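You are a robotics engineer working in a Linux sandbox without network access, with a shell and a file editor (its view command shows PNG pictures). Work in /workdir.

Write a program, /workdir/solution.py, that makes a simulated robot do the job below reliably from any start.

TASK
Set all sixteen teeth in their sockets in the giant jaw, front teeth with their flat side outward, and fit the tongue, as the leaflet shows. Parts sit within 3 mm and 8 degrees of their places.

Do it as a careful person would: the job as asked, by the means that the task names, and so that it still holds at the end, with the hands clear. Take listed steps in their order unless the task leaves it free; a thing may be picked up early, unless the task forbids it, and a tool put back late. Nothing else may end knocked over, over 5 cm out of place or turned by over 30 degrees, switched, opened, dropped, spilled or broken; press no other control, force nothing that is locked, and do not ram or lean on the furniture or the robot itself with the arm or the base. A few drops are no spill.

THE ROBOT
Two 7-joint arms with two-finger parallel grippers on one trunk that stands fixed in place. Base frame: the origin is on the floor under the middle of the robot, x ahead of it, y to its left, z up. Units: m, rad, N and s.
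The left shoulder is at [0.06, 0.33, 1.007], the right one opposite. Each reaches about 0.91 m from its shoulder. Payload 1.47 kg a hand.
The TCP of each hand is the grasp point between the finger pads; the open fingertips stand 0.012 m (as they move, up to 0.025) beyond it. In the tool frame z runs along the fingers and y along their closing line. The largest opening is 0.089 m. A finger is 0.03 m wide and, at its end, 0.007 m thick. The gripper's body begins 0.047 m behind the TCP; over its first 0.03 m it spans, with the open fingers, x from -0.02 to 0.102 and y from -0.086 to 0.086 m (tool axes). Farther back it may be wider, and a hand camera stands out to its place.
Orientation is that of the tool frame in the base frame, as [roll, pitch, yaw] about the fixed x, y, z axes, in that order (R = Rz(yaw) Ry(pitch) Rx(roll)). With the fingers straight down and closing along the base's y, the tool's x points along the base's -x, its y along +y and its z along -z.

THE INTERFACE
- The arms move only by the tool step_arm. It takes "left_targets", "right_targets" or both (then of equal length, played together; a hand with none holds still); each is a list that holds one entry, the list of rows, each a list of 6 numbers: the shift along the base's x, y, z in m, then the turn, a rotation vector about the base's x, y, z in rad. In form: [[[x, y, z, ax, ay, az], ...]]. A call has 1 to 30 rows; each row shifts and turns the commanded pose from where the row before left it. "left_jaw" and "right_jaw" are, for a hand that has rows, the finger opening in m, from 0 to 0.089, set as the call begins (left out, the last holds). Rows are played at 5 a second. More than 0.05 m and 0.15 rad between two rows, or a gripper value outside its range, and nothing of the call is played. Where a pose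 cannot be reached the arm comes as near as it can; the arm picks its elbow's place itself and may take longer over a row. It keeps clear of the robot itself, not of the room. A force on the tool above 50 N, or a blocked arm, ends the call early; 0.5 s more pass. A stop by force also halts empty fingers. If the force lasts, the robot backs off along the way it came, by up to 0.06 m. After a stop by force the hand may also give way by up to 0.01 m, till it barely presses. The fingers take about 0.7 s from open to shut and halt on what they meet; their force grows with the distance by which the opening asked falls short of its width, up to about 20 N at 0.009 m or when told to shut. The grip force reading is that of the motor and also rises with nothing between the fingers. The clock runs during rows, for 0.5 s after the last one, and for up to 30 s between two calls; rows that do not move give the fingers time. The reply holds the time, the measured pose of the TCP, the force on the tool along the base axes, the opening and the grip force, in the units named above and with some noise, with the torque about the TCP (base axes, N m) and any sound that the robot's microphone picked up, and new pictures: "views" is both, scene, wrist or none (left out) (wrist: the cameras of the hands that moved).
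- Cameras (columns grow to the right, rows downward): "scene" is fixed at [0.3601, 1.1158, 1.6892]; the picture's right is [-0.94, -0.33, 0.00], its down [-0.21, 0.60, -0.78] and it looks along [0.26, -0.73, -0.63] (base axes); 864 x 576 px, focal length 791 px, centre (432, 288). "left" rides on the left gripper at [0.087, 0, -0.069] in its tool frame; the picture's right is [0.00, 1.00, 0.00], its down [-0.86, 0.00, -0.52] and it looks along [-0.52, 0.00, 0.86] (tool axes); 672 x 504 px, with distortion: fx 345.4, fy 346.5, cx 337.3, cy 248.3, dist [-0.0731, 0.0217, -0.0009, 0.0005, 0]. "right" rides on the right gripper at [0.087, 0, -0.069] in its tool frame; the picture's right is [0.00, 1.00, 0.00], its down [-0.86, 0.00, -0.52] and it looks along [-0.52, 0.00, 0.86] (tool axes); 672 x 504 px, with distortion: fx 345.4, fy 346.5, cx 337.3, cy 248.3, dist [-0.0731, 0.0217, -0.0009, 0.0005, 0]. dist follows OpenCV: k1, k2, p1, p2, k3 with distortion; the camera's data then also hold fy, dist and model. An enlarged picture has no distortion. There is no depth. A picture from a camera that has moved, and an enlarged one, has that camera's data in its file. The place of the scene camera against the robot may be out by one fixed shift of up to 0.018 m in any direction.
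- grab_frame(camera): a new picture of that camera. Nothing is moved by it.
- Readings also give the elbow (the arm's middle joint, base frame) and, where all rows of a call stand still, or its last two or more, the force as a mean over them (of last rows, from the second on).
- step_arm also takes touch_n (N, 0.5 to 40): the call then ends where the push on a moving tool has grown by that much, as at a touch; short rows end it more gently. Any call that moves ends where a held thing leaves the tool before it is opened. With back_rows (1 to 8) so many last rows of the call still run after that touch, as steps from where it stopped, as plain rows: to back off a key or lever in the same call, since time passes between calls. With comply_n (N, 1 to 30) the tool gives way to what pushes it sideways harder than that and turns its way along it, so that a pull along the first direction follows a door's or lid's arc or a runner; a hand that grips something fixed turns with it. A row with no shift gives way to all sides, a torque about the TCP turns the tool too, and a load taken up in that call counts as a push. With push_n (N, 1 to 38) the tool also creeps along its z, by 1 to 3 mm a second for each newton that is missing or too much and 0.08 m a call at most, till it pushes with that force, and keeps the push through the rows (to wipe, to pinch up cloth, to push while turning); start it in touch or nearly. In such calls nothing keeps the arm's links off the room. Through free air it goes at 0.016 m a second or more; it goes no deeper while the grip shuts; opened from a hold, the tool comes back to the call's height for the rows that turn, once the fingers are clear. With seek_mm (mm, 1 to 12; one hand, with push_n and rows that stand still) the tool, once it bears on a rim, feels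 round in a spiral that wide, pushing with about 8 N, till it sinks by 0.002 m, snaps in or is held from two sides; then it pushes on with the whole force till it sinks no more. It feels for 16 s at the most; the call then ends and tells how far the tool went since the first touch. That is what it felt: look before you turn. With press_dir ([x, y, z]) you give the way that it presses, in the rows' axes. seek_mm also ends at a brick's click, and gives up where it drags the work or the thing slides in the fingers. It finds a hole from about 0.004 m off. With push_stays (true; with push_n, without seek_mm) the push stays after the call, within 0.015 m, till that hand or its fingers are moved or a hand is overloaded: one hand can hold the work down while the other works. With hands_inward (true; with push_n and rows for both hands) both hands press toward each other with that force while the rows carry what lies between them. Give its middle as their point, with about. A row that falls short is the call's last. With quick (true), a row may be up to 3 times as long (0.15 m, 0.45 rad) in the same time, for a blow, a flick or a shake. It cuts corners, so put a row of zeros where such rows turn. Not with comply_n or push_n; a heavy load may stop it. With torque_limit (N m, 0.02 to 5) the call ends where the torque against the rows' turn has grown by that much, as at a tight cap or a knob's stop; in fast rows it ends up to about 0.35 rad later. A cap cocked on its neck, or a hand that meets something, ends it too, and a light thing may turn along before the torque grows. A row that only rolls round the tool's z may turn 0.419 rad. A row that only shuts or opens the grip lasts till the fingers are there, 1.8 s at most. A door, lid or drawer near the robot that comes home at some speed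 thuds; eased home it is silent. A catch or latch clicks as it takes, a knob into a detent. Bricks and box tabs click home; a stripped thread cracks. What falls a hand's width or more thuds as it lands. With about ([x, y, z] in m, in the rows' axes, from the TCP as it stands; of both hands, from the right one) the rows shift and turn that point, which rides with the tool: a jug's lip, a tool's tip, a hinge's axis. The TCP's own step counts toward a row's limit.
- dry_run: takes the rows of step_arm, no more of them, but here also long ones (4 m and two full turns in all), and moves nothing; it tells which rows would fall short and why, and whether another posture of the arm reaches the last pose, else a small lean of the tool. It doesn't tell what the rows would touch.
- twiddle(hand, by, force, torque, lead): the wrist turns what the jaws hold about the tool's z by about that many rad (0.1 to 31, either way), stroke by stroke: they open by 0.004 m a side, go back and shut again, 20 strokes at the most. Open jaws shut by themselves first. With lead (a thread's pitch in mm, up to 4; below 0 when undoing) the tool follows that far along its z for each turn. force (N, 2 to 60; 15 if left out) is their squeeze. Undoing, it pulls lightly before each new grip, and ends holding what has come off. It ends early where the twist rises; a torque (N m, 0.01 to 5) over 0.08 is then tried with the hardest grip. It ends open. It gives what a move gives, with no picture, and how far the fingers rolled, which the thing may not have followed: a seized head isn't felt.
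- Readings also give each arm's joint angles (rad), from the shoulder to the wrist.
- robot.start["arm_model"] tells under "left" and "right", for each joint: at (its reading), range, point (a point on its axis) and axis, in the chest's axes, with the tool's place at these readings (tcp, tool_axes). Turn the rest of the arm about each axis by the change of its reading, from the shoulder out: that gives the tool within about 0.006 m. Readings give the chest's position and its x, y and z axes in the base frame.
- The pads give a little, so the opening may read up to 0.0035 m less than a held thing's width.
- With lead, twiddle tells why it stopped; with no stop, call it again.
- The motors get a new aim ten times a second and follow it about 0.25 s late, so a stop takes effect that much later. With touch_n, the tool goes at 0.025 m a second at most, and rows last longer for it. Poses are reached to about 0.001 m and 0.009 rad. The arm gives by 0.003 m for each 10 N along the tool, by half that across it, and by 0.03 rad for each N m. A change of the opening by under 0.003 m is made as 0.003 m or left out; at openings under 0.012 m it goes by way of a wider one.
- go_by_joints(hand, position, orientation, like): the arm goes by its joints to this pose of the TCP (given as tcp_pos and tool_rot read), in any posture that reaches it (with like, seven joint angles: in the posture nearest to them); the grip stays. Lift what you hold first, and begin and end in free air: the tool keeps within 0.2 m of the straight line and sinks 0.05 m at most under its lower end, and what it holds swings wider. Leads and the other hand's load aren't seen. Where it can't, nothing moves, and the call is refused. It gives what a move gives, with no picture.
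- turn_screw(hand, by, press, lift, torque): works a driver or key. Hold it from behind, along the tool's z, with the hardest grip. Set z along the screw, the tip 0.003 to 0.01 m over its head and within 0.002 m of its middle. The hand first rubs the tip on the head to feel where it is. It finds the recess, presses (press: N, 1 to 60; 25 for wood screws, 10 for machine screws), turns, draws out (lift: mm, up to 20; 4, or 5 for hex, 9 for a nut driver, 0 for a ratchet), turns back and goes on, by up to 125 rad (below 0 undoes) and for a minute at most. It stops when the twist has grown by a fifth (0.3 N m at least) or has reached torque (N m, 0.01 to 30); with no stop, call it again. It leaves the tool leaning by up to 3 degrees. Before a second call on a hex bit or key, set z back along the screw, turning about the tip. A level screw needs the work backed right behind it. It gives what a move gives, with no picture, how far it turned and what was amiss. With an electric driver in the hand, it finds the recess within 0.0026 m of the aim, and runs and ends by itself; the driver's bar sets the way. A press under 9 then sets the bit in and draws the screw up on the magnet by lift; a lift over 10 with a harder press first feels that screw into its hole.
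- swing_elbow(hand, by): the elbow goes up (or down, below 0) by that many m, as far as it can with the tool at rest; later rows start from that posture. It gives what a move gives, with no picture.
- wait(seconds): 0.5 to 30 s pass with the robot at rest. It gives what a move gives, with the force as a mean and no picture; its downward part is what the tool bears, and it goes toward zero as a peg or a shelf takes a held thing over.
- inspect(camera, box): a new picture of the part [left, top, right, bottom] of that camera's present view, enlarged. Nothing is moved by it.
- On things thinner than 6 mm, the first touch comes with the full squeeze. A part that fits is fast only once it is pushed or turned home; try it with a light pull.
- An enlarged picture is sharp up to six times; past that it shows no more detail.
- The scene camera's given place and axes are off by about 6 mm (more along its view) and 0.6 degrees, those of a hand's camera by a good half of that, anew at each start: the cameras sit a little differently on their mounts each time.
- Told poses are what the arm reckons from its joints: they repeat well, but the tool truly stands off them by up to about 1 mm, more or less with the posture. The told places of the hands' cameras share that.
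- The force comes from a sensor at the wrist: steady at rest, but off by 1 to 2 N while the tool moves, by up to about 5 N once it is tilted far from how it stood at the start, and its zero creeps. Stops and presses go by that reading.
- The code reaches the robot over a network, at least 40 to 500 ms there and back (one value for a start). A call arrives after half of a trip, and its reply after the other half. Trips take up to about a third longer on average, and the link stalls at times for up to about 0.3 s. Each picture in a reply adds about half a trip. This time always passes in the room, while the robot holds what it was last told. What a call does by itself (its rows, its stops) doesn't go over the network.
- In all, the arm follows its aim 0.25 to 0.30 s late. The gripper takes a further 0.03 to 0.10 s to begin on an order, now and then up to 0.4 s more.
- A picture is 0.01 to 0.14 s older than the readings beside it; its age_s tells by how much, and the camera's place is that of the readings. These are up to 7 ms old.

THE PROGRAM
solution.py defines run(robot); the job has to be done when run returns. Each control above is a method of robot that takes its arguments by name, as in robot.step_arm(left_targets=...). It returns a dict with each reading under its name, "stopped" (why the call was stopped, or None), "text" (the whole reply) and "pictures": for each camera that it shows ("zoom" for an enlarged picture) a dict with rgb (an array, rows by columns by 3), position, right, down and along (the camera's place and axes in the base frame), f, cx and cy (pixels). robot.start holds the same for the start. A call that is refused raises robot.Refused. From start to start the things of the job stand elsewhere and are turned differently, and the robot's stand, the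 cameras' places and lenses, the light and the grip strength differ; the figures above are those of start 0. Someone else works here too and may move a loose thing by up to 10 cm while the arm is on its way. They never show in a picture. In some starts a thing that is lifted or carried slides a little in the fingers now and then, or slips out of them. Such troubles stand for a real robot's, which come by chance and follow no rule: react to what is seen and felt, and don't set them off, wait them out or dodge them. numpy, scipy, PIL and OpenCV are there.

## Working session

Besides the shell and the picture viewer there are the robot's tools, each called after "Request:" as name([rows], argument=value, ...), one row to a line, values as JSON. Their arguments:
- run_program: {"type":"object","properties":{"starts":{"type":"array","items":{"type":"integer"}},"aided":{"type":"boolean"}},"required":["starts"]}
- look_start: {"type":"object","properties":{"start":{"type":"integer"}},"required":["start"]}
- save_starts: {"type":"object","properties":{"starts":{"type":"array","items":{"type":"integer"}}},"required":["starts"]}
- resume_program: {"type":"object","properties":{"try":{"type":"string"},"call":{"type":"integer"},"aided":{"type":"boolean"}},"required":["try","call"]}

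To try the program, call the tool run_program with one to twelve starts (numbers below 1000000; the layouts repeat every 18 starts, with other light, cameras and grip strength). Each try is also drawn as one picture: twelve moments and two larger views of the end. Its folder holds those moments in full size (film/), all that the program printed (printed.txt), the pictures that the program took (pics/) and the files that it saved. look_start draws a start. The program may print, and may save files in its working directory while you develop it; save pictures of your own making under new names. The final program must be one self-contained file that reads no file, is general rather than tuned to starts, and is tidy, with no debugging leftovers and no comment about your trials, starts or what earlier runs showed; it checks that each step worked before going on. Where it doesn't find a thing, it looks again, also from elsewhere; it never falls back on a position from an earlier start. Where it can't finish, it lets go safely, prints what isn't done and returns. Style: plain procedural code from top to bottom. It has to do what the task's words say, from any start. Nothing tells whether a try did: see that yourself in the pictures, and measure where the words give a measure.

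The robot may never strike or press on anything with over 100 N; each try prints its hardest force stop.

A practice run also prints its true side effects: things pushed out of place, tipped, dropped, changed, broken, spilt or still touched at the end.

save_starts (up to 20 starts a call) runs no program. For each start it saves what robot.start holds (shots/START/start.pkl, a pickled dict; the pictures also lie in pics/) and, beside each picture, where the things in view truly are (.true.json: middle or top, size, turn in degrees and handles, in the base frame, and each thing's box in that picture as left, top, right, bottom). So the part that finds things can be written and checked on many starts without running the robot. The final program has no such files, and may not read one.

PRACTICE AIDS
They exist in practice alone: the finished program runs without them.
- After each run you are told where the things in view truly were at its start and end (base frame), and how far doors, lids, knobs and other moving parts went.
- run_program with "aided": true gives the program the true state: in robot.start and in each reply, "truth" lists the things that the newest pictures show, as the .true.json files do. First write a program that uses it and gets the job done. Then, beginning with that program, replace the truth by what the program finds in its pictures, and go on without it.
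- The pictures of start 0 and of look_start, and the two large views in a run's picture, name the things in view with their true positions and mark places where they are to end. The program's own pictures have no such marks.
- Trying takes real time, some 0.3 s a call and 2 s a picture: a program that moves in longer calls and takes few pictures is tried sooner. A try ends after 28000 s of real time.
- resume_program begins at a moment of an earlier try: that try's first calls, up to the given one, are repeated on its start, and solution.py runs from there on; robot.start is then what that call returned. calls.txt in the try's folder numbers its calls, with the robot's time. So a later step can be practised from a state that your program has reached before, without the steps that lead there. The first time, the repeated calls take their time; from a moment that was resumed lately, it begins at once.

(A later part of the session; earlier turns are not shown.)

View /workdir/v/sheet0.png

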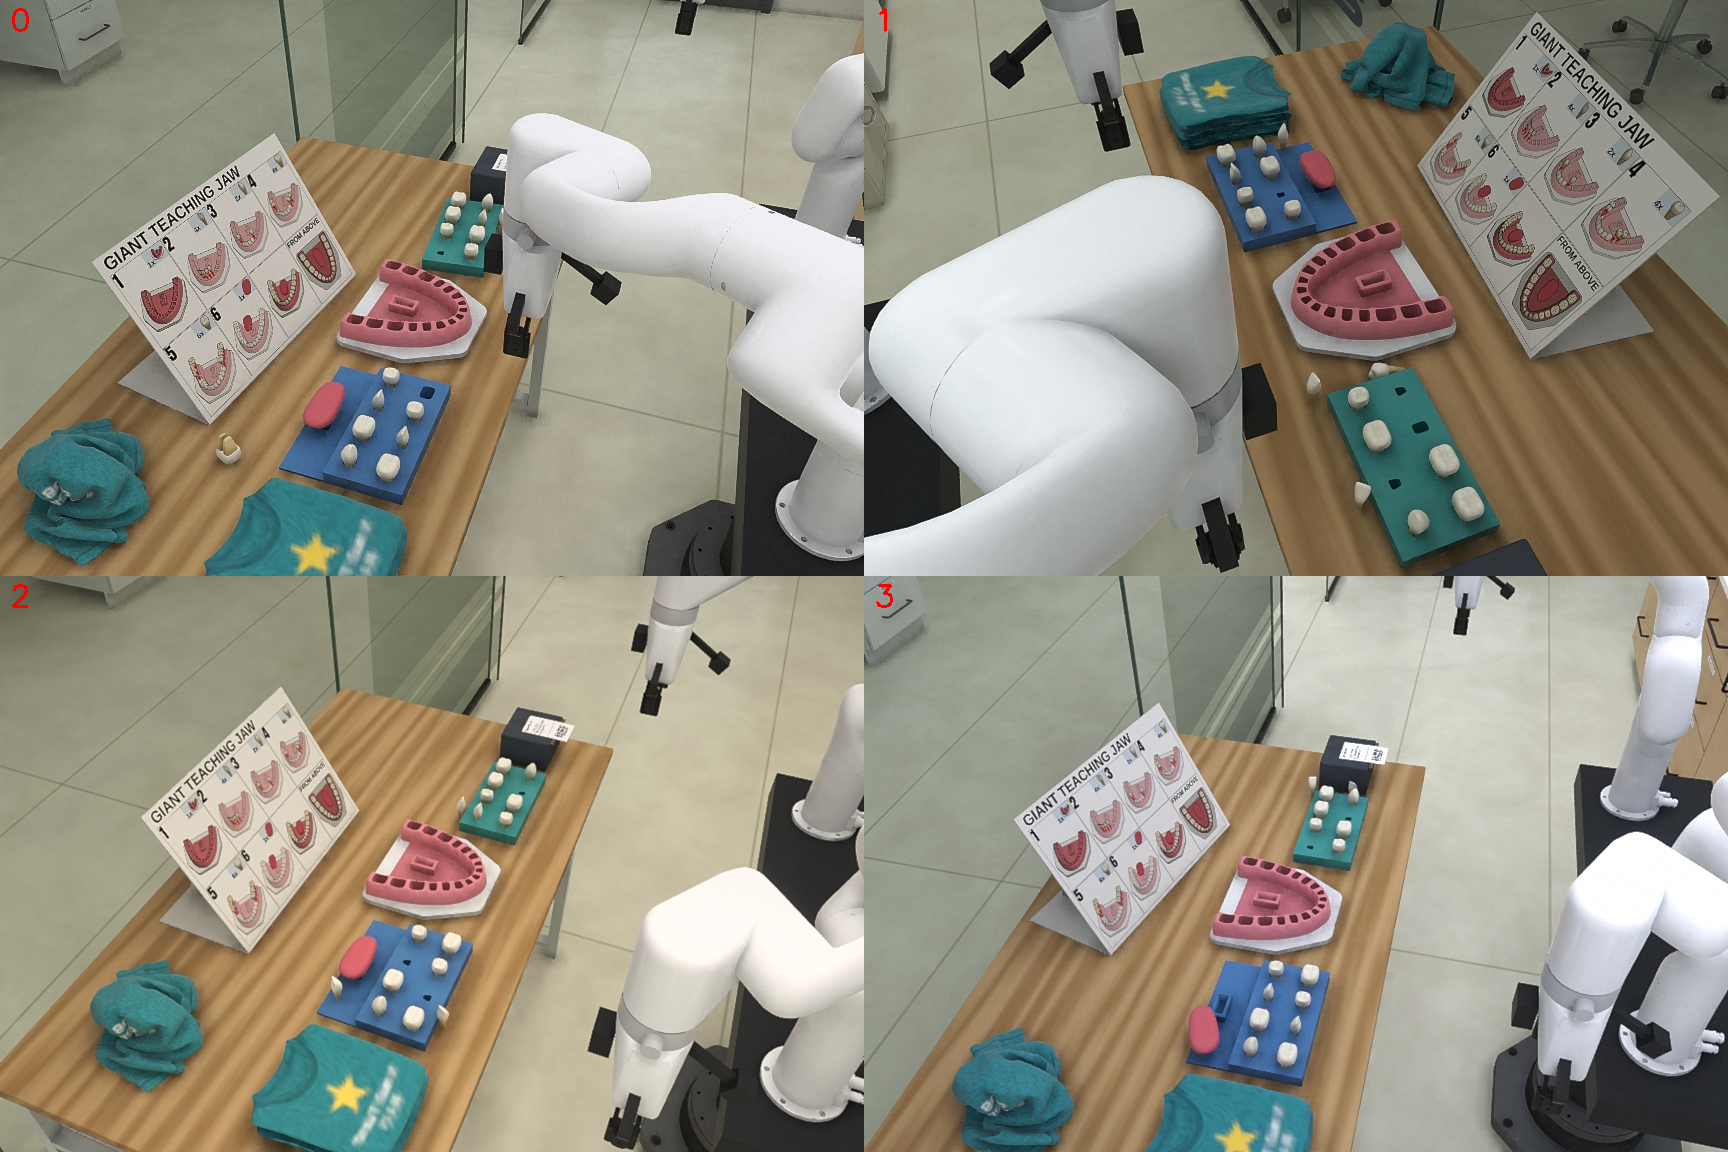

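View /workdir/v/sheet1.png

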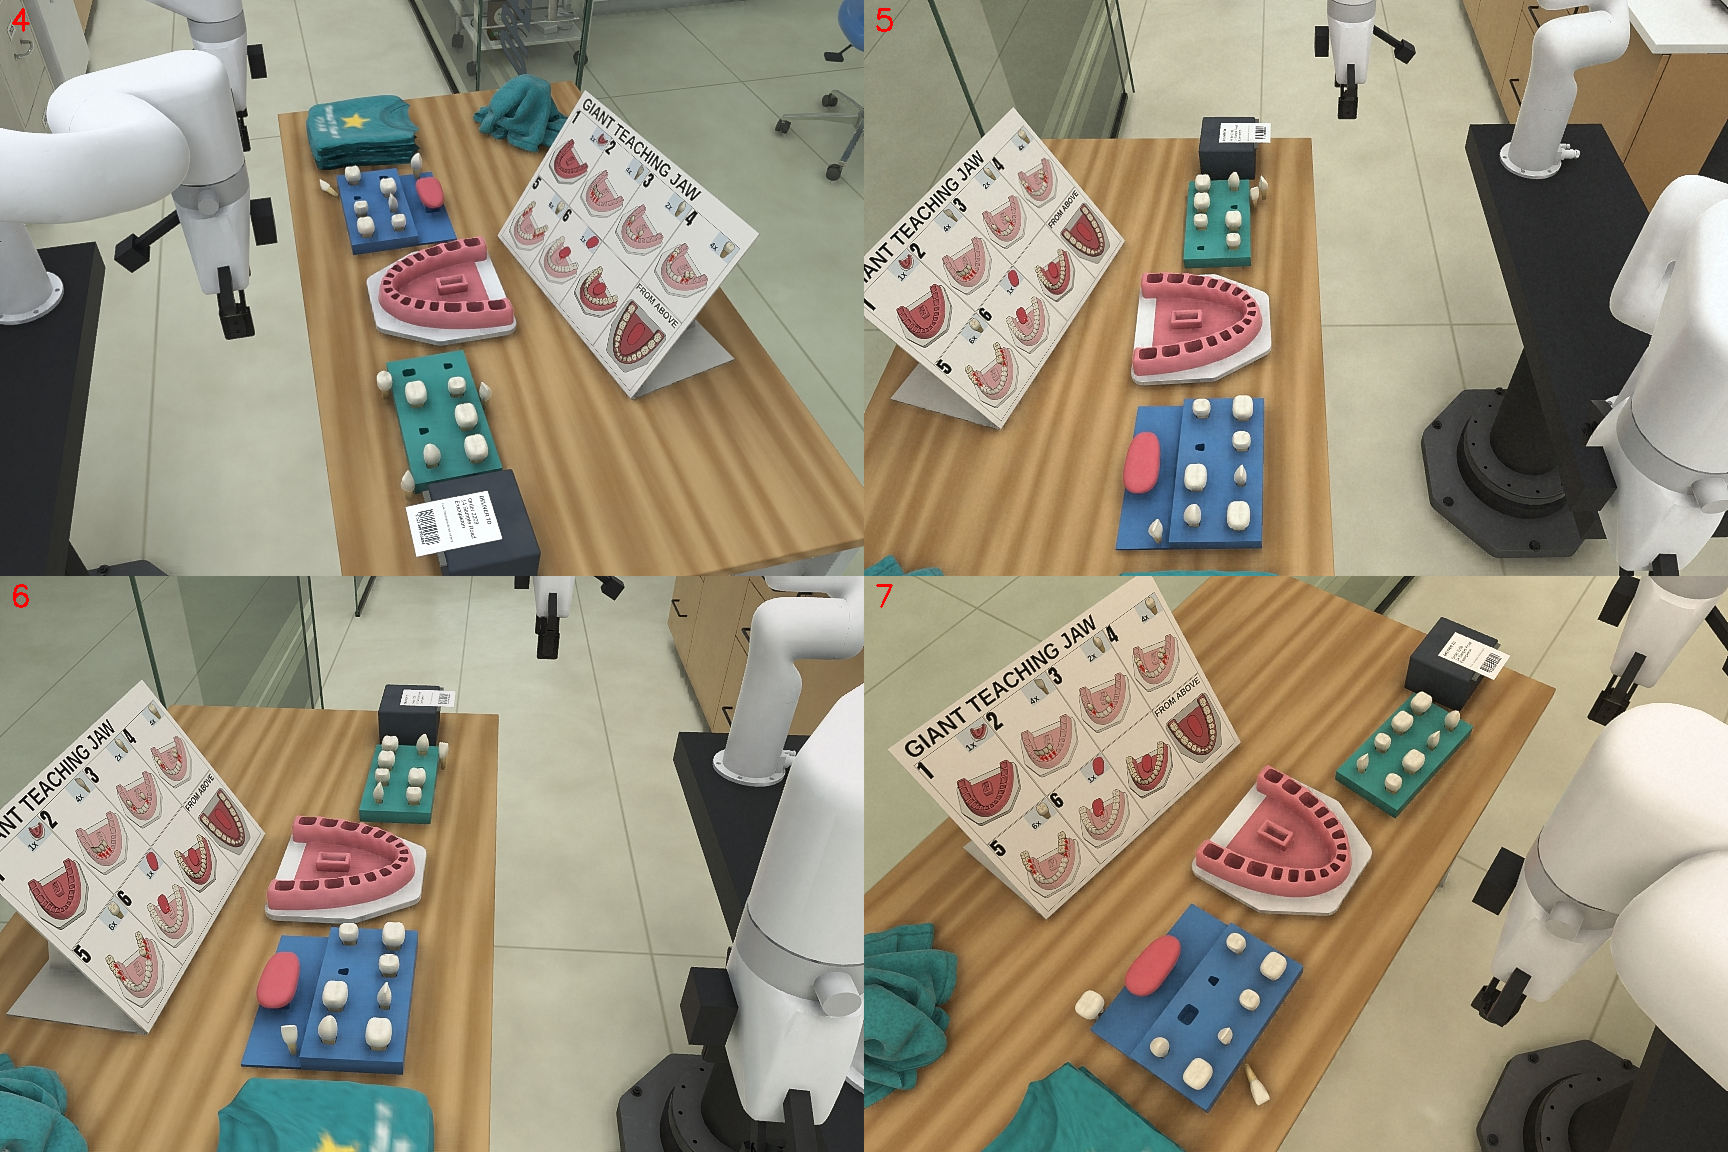

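View /workdir/v/sheet2.png

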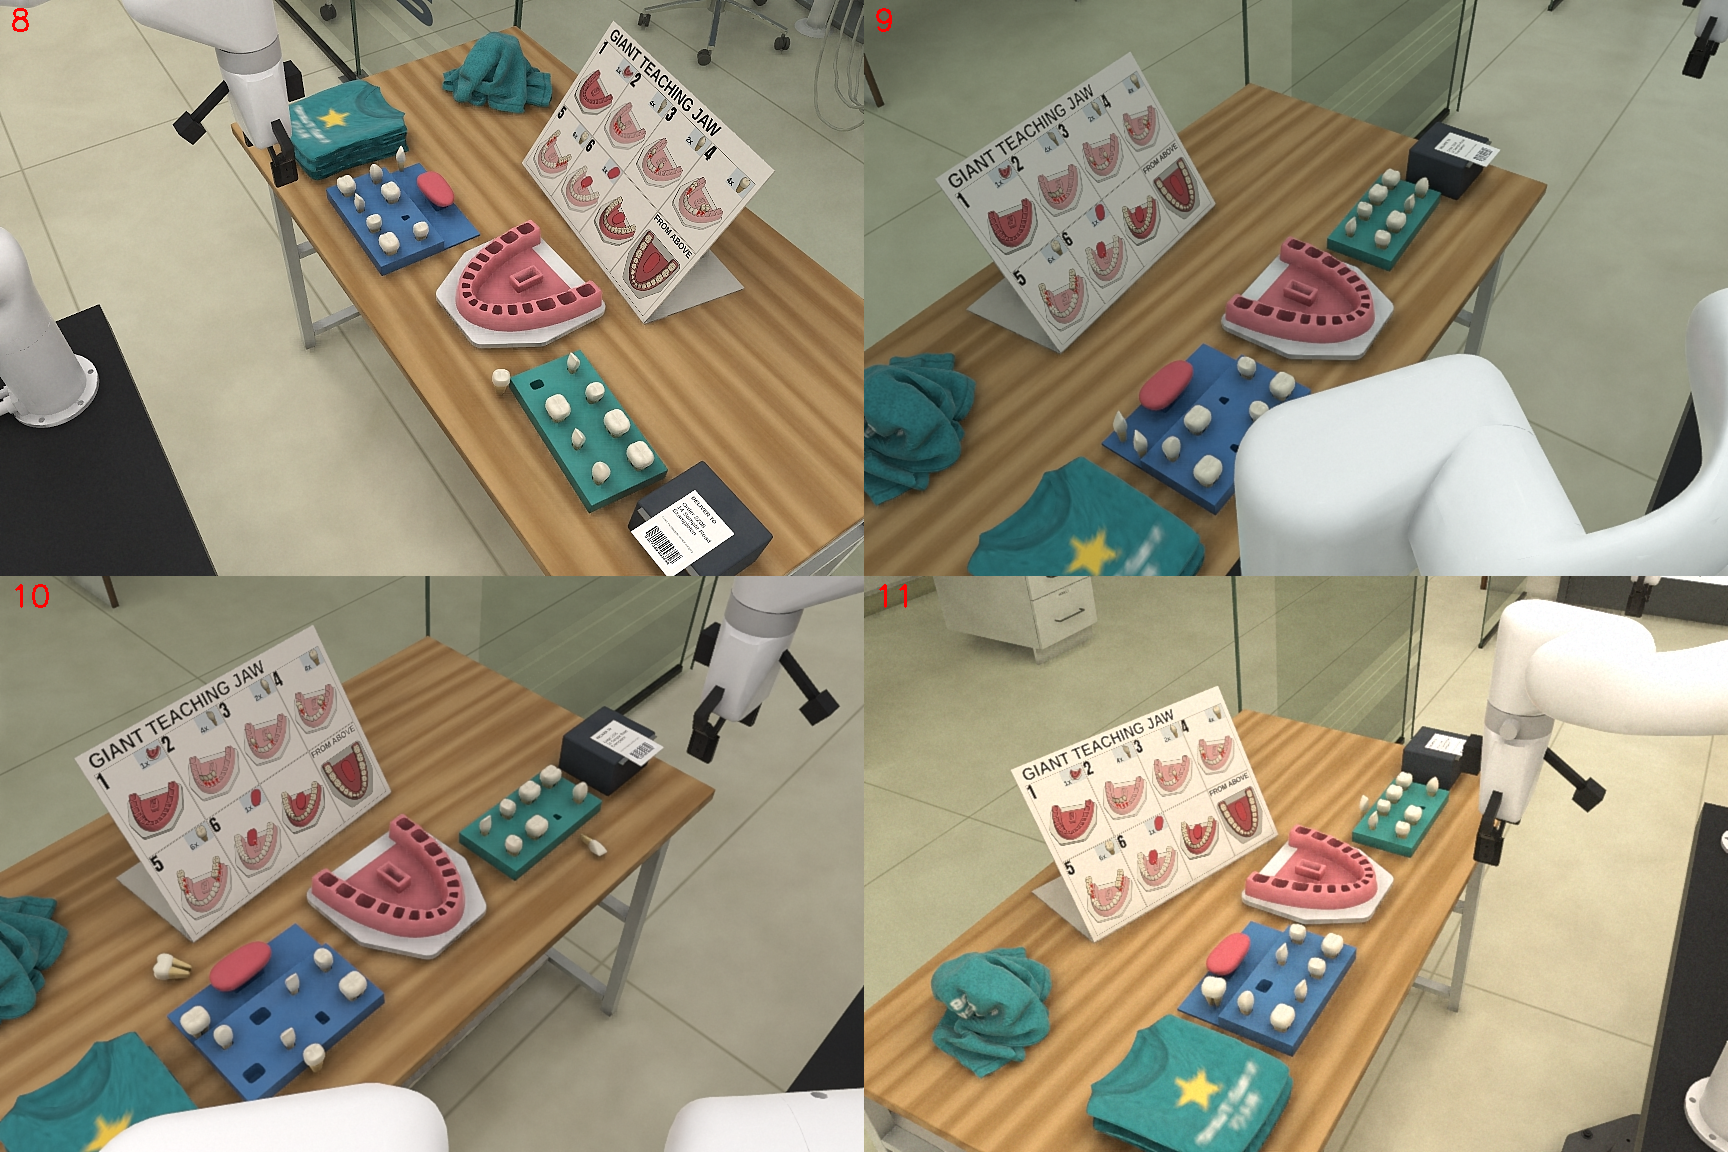

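View /workdir/v/sheet3.png

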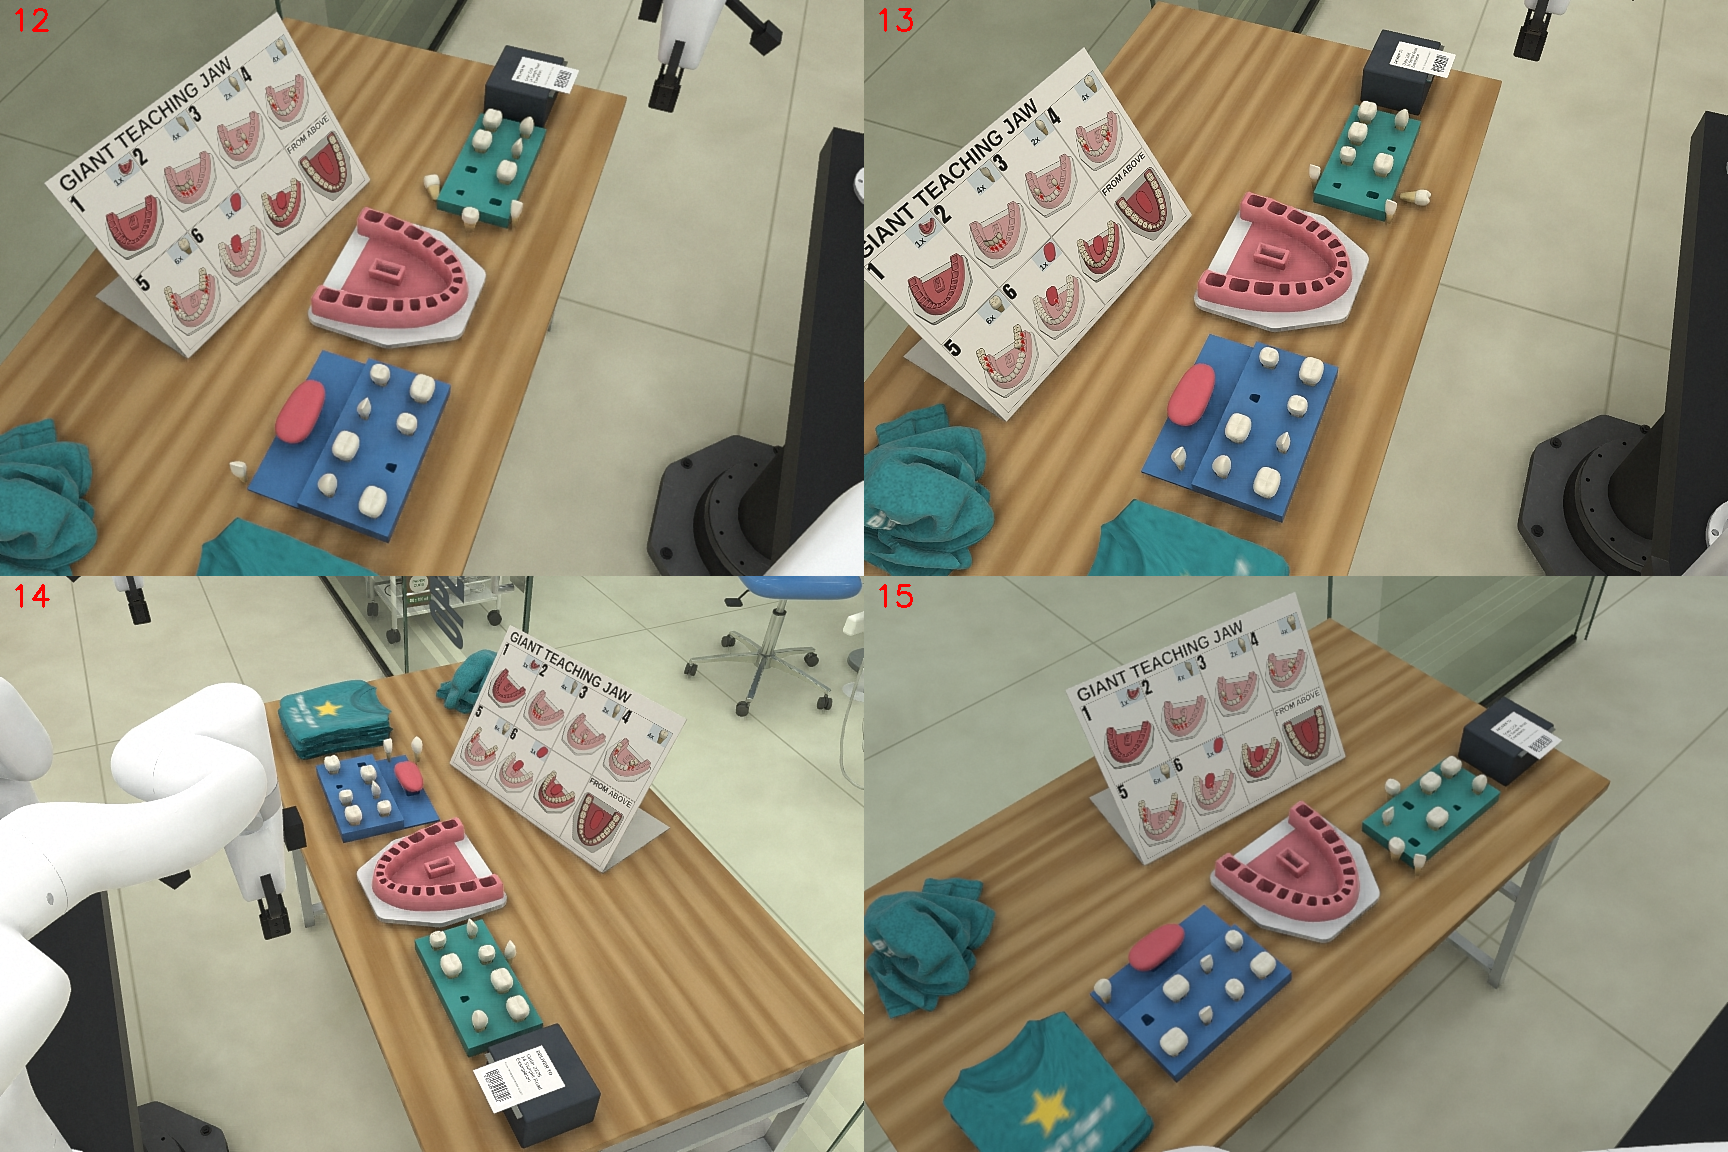

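```bash
cd /workdir; python3 -c "
import cv2
im=cv2.imread('v/sheet4.png'); cv2.imwrite('v/sheet4.png',im[:576])"
```

```text
(no output)
```

View /workdir/v/sheet4.png

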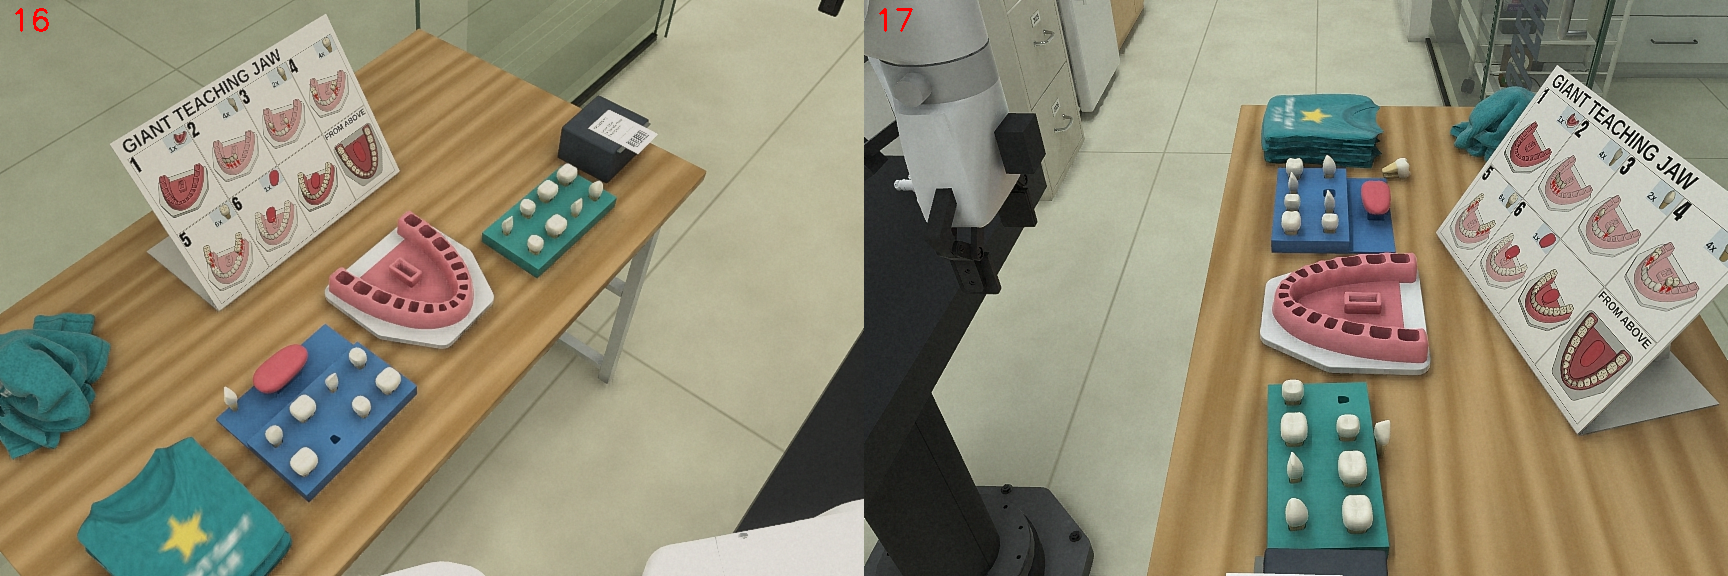

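```bash
cd /workdir; cat > solution.py <<'E'
import numpy as np, pickle
def run(robot):
    r=robot.inspect(camera='scene',box=[40,10,380,360])
    print(r['text']); print({k:v for k,v in r['pictures']['zoom'].items() if k!='rgb'}, r['pictures']['zoom']['rgb'].shape)
    r=robot.inspect(camera='scene',box=[260,90,380,230])
    r=robot.inspect(camera='scene',box=[200,130,320,270])
    r=robot.inspect(camera='scene',box=[100,100,240,250])
    r=robot.inspect(camera='scene',box=[300,200,490,350])
    print(r['text']); print({k:v for k,v in r['pictures']['zoom'].items() if k!='rgb'}, r['pictures']['zoom']['rgb'].shape)
    r=robot.inspect(camera='scene',box=[410,160,540,240])
    r=robot.inspect(camera='scene',box=[220,350,460,540])
    print(dir(robot))
E
```

```text
(no output)
```

Request:
run_program(starts=[12])

```text
start 12: the program ran to its end; ended at 3 s after 7 calls; force stops 0; side effects: none; picture: runs/002_start12/film.png
truly, at the start (base frame, m): giant jaw middle [0.74, 0.13, 0.762], turned -90.0 degrees; incisor tooth middle [0.815, 0.484, 0.767], turned -175.0 degrees; incisor tooth middle [0.704, 0.358, 0.772], turned -90.0 degrees; incisor tooth middle [0.66, -0.173, 0.772], turned -90.0 degrees; incisor tooth middle [0.622, -0.044, 0.767], turned -4.0 degrees; canine tooth middle [0.704, 0.468, 0.774], turned -90.0 degrees; canine tooth middle [0.66, -0.228, 0.774], turned -90.0 degrees; premolar tooth middle [0.644, 0.357, 0.77], turned -90.0 degrees; premolar tooth middle [0.704, 0.303, 0.77], turned -90.0 degrees; premolar tooth middle [0.685, -0.01, 0.765], turned -87.0 degrees; premolar tooth middle [0.769, -0.07, 0.748], turned -55.0 degrees; molar tooth middle [0.644, 0.468, 0.769], turned -90.0 degrees; molar tooth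 middle [0.644, 0.303, 0.769], turned -90.0 degrees; molar tooth middle [0.704, 0.413, 0.769], turned -90.0 degrees; molar tooth middle [0.66, -0.118, 0.769], turned -90.0 degrees; molar tooth middle [0.72, -0.173, 0.769], turned -90.0 degrees
truly, at the end (base frame, m): giant jaw middle [0.74, 0.13, 0.762], turned -90.0 degrees; incisor tooth middle [0.815, 0.484, 0.767], turned -175.0 degrees; incisor tooth middle [0.704, 0.358, 0.772], turned -90.0 degrees; incisor tooth middle [0.66, -0.173, 0.772], turned -90.0 degrees; incisor tooth middle [0.622, -0.044, 0.767], turned -4.0 degrees; canine tooth middle [0.704, 0.468, 0.774], turned -90.0 degrees; canine tooth middle [0.66, -0.228, 0.774], turned -90.0 degrees; premolar tooth middle [0.644, 0.357, 0.77], turned -90.0 degrees; premolar tooth middle [0.704, 0.303, 0.77], turned -90.0 degrees; premolar tooth middle [0.685, -0.01, 0.765], turned -87.0 degrees; premolar tooth middle [0.769, -0.07, 0.748], turned -55.0 degrees; molar tooth middle [0.644, 0.468, 0.769], turned -90.0 degrees; molar tooth middle [0.644, 0.303, 0.769], turned -90.0 degrees; molar tooth middle [0.704, 0.413, 0.769], turned -90.0 degrees; molar tooth middle [0.66, -0.118, 0.769], turned -90.0 degrees; molar tooth middle [0.72, -0.173, 0.769], turned -90.0 degrees
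1.65 times; it has an f, cx and cy of its own
{'position': array([0.4426, 0.778 , 1.6999]), 'right': array([-0.94  , -0.3412,  0.    ]), 'down': array([-0.2745,  0.7561, -0.5941]), 'along': array([ 0.2027, -0.5585, -0.8044]), 'f': 1302.2, 'cx': 710.9, 'cy': 457.5, 'age_s': 0.085} (576, 864, 3)
3.84 times; it has an f, cx and cy of its own
{'position': array([0.4426, 0.778 , 1.6999]), 'right': array([-0.94  , -0.3412,  0.    ]), 'down': array([-0.2745,  0.7561, -0.5941]), 'along': array([ 0.2027, -0.5585, -0.8044]), 'f': 3038.5, 'cx': 574.1, 'cy': 337.9, 'age_s': 0.074} (576, 864, 3)
['Refused', '__class__', '__copy__', '__deepcopy__', '__delattr__', '__dict__', '__dir__', '__doc__', '__eq__', '__firstlineno__', '__format__', '__ge__', '__getattr__', '__getattribute__', '__getstate__', '__gt__', '__hash__', '__init__', '__init_subclass__', '__le__', '__lt__', '__module__', '__ne__', '__new__', '__reduce__', '__reduce_ex__', '__repr__', '__setattr__', '__sizeof__', '__static_attributes__', '__str__', '__subclasshook__', '__weakref__', '_answer', '_n', 'start']
```

```bash
cd /workdir; ls -R runs/002_start12; cat runs/002_start12/calls.txt
```

```text
runs/002_start12:
calls.txt
film
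film.png
pics
printed.txt
solution.py

runs/002_start12/film:
00_0s.png
01_0s.png
02_0s.png
03_0s.png
04_0s.png
05_0s.png
06_3s.png
07_3s.png
08_3s.png
09_3s.png
10_3s.png
11_3s.png

runs/002_start12/pics:
000_left.json
000_left.png
000_right.json
000_right.png
000_scene.json
000_scene.png
001_zoom.json
001_zoom.png
002_zoom.json
002_zoom.png
003_zoom.json
003_zoom.png
004_zoom.json
004_zoom.png
005_zoom.json
005_zoom.png
006_zoom.json
006_zoom.png
007_zoom.json
007_zoom.png
1 0.2 s inspect
2 0.7 s inspect
3 1.1 s inspect
4 1.6 s inspect
5 2.0 s inspect
6 2.4 s inspect
7 2.9 s inspect
```

View /workdir/runs/002_start12/film.png

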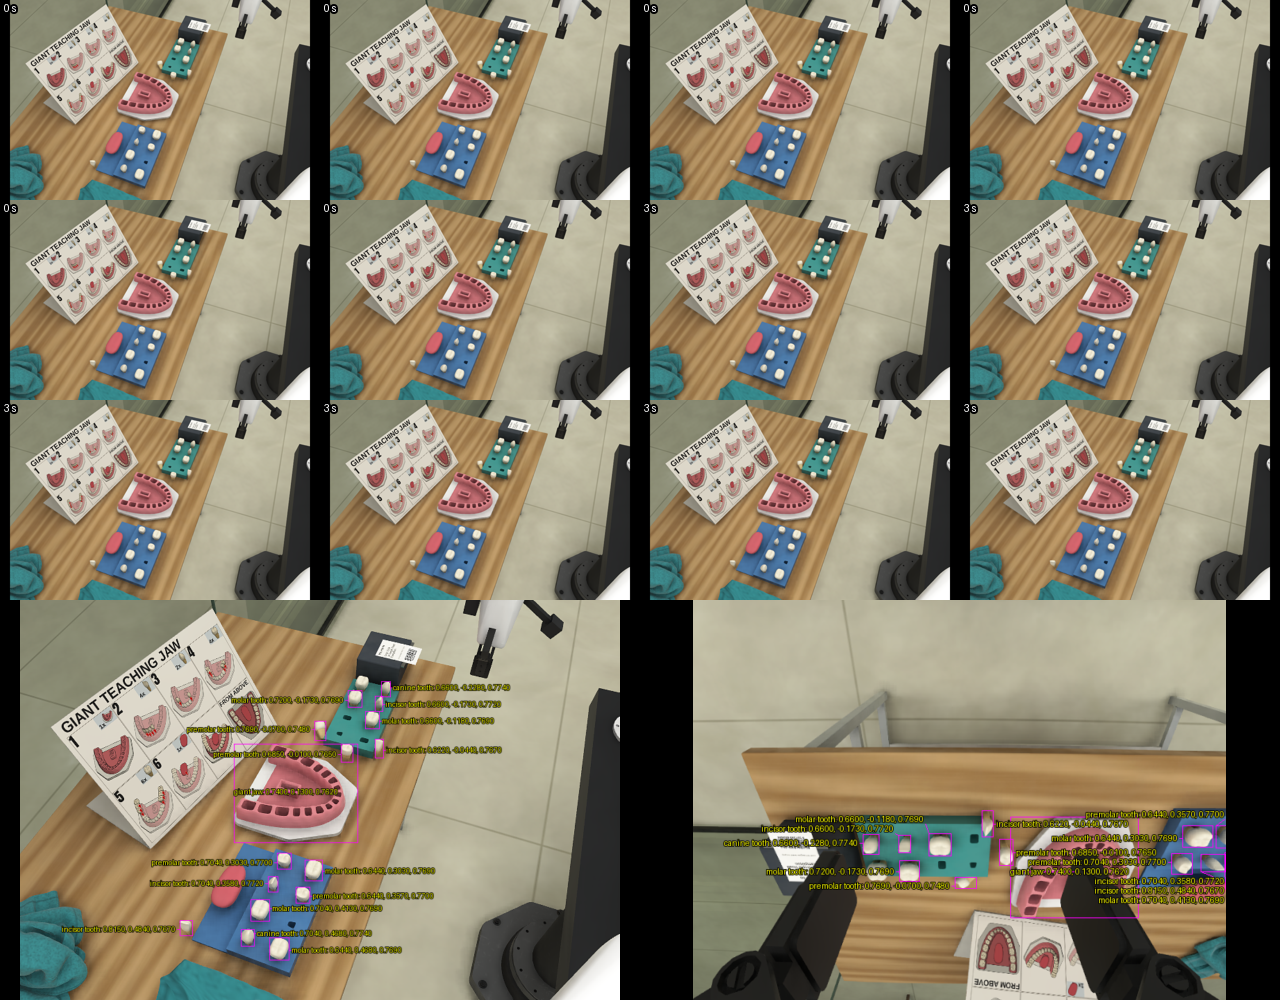

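```bash
cd /workdir; python3 -c "
import cv2,numpy as np
g=[cv2.imread(f'runs/002_start12/pics/00{i}_zoom.png') for i in range(1,8)]
cv2.imwrite('v/a.png',np.vstack([np.hstack(g[:2]),np.hstack(g[2:4])]))
cv2.imwrite('v/b.png',np.vstack([np.hstack(g[4:6]),np.hstack([g[6],g[6]*0])]))"
```

```text
(no output)
```

View /workdir/v/a.png

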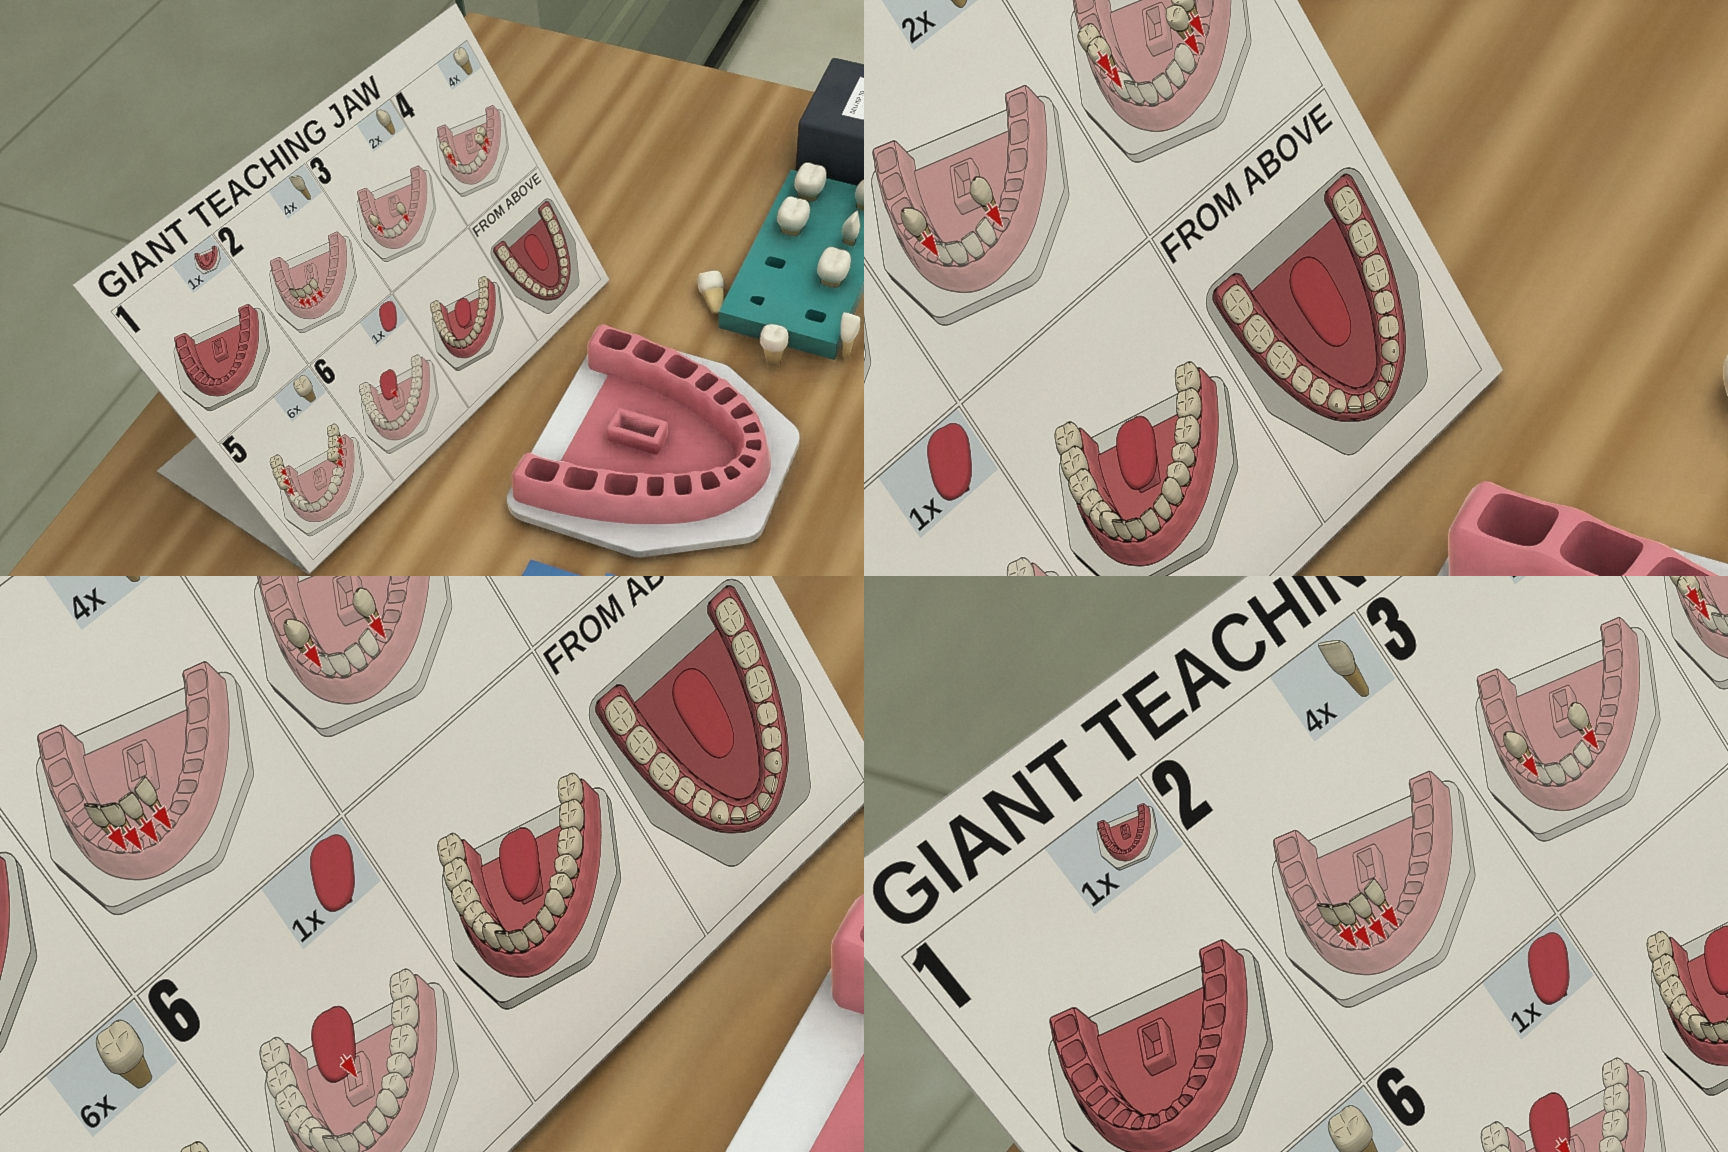

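View /workdir/v/b.png

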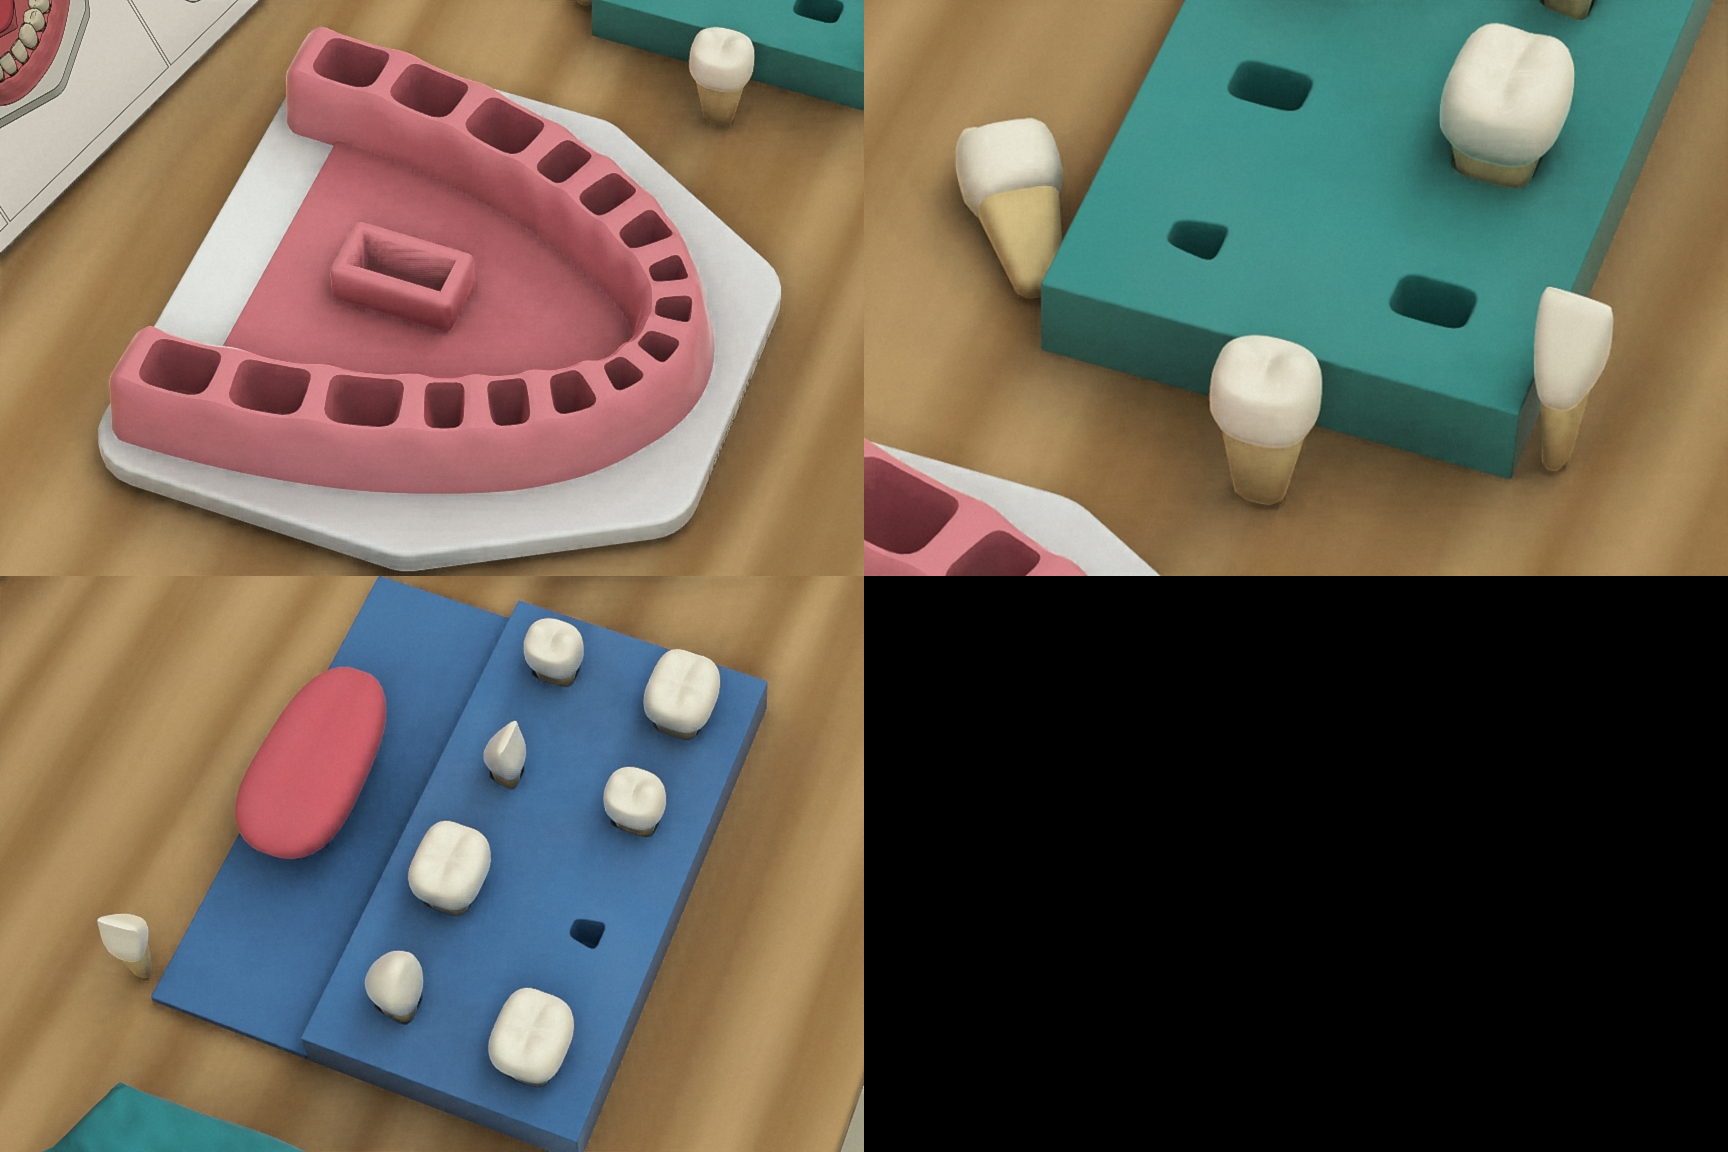

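```bash
cd /workdir; cat > dev/base.py <<'E'
import numpy as np, pickle, time, os, cv2
from scipy.spatial.transform import Rotation as Rot
def rotv(v): return cv2.Rodrigues(np.asarray(v,float))[0]
def logv(R): return Rot.from_matrix(R).as_rotvec()
def Rz(a): return rotv([0,0,a])
def Ry(a): return rotv([0,a,0])
def Rx(a): return rotv([a,0,0])
D=np.pi/180
S={}
REC=[]
def note(r):
    for k,v in r.items():
        if k not in('pictures','text','stopped'): S[k]=v
    return r
def pose(h): return np.array(S[h+'_tcp_pos']), Rot.from_euler('xyz',S[h+'_tool_rot']).as_matrix()
def down(yaw,pitch=0):
    # tool x at azimuth yaw, fingers pitched towards tool x
    return Rz(yaw)@np.diag([1.,-1,-1])@Ry(pitch)
def move(robot,h,p,R=None,jaw=None,step=0.04,ang=0.13,via=None,hold=0,**kw):
    p0,R0=pose(h)
    if R is None: R=R0
    d=np.array(p)-p0; w=logv(R@R0.T)
    n=max(1,int(np.ceil(max(np.linalg.norm(d)/step,np.linalg.norm(w)/ang))))
    rows=[list(np.r_[d,w]/n)]*n+[[0.]*6]*hold
    while rows:
        a={h+'_targets':[rows[:30]]}
        if jaw is not None: a[h+'_jaw']=jaw
        r=note(robot.step_arm(**a,**kw)); rows=rows[30:]
        if r['stopped']: print('STOP',r['stopped']); break
    p1,R1=pose(h)
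    print(h,'t',S['time'],'err mm',np.round((p1-p)*1e3,1),'deg',np.round(logv(R1@R.T)/D,2),'q',np.round(S[h+'_joint angles'],2),'w',S[h+'_gripper_width'],'F',S[h+'_wrist_force'])
    return r
CAMP=np.array([0.087,0,-0.069]); CAMA=np.array([-0.5165,0,0.8563])
def shot(robot,cam,box=None,tag=''):
    if box is None: r=robot.grab_frame(camera=cam); P=r['pictures'][cam]
    else: r=robot.inspect(camera=cam,box=[int(round(b)) for b in box]); P=r['pictures']['zoom']
    REC.append(dict(cam=cam,tag=tag,pic=P,box=box,state=dict(S),reply={k:v for k,v in r.items() if k!='pictures'}))
    return P
def dump(name='rec.pkl'): pickle.dump(REC,open(name,'wb'))
def look(robot,h,target,yaw,pitch,dist,jaw=None):
    R=down(yaw,pitch)
    a=R@np.array([-np.sin(21*D),0,np.cos(21*D)]) if False else R@CAMA
    p=np.array(target)-a*dist-R@CAMP
    return move(robot,h,p,R,jaw=jaw,hold=2)
E
cat > solution.py <<'E'
import sys,os
print(os.getcwd(), os.cpu_count(), os.path.exists('/workdir/dev/base.py'))
E
cat dev/base.py >> solution.py
cat >> solution.py <<'E'
def run(robot):
    note(robot.start)
    t0=time.time()
    J=np.array([0.74,0.13,0.78])
    h='left'
    p,R=pose(h)
    move(robot,h,[0.55,0.36,1.02],down(170*D))
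    print(time.time()-t0)
    look(robot,h,J,170*D,0,0.3)
    P=shot(robot,h); print(REC[-1]['reply'])
    shot(robot,h,[168,126,504,378])
    print(time.time()-t0)
    r=robot.dry_run(left_targets=[[[0.4,0,0,0,0,0]]]); print(r)
    for yaw,pitch in [(120,0),(80,0),(30,20),(0,31),(-50,15),(-90,0)]:
        look(robot,h,J,yaw*D,pitch*D,0.28)
        shot(robot,h); shot(robot,h,[168,126,504,378])
        if yaw==0: shot(robot,'scene'); 
        print(time.time()-t0)
    dump()
E
```

```text
(no output)
```

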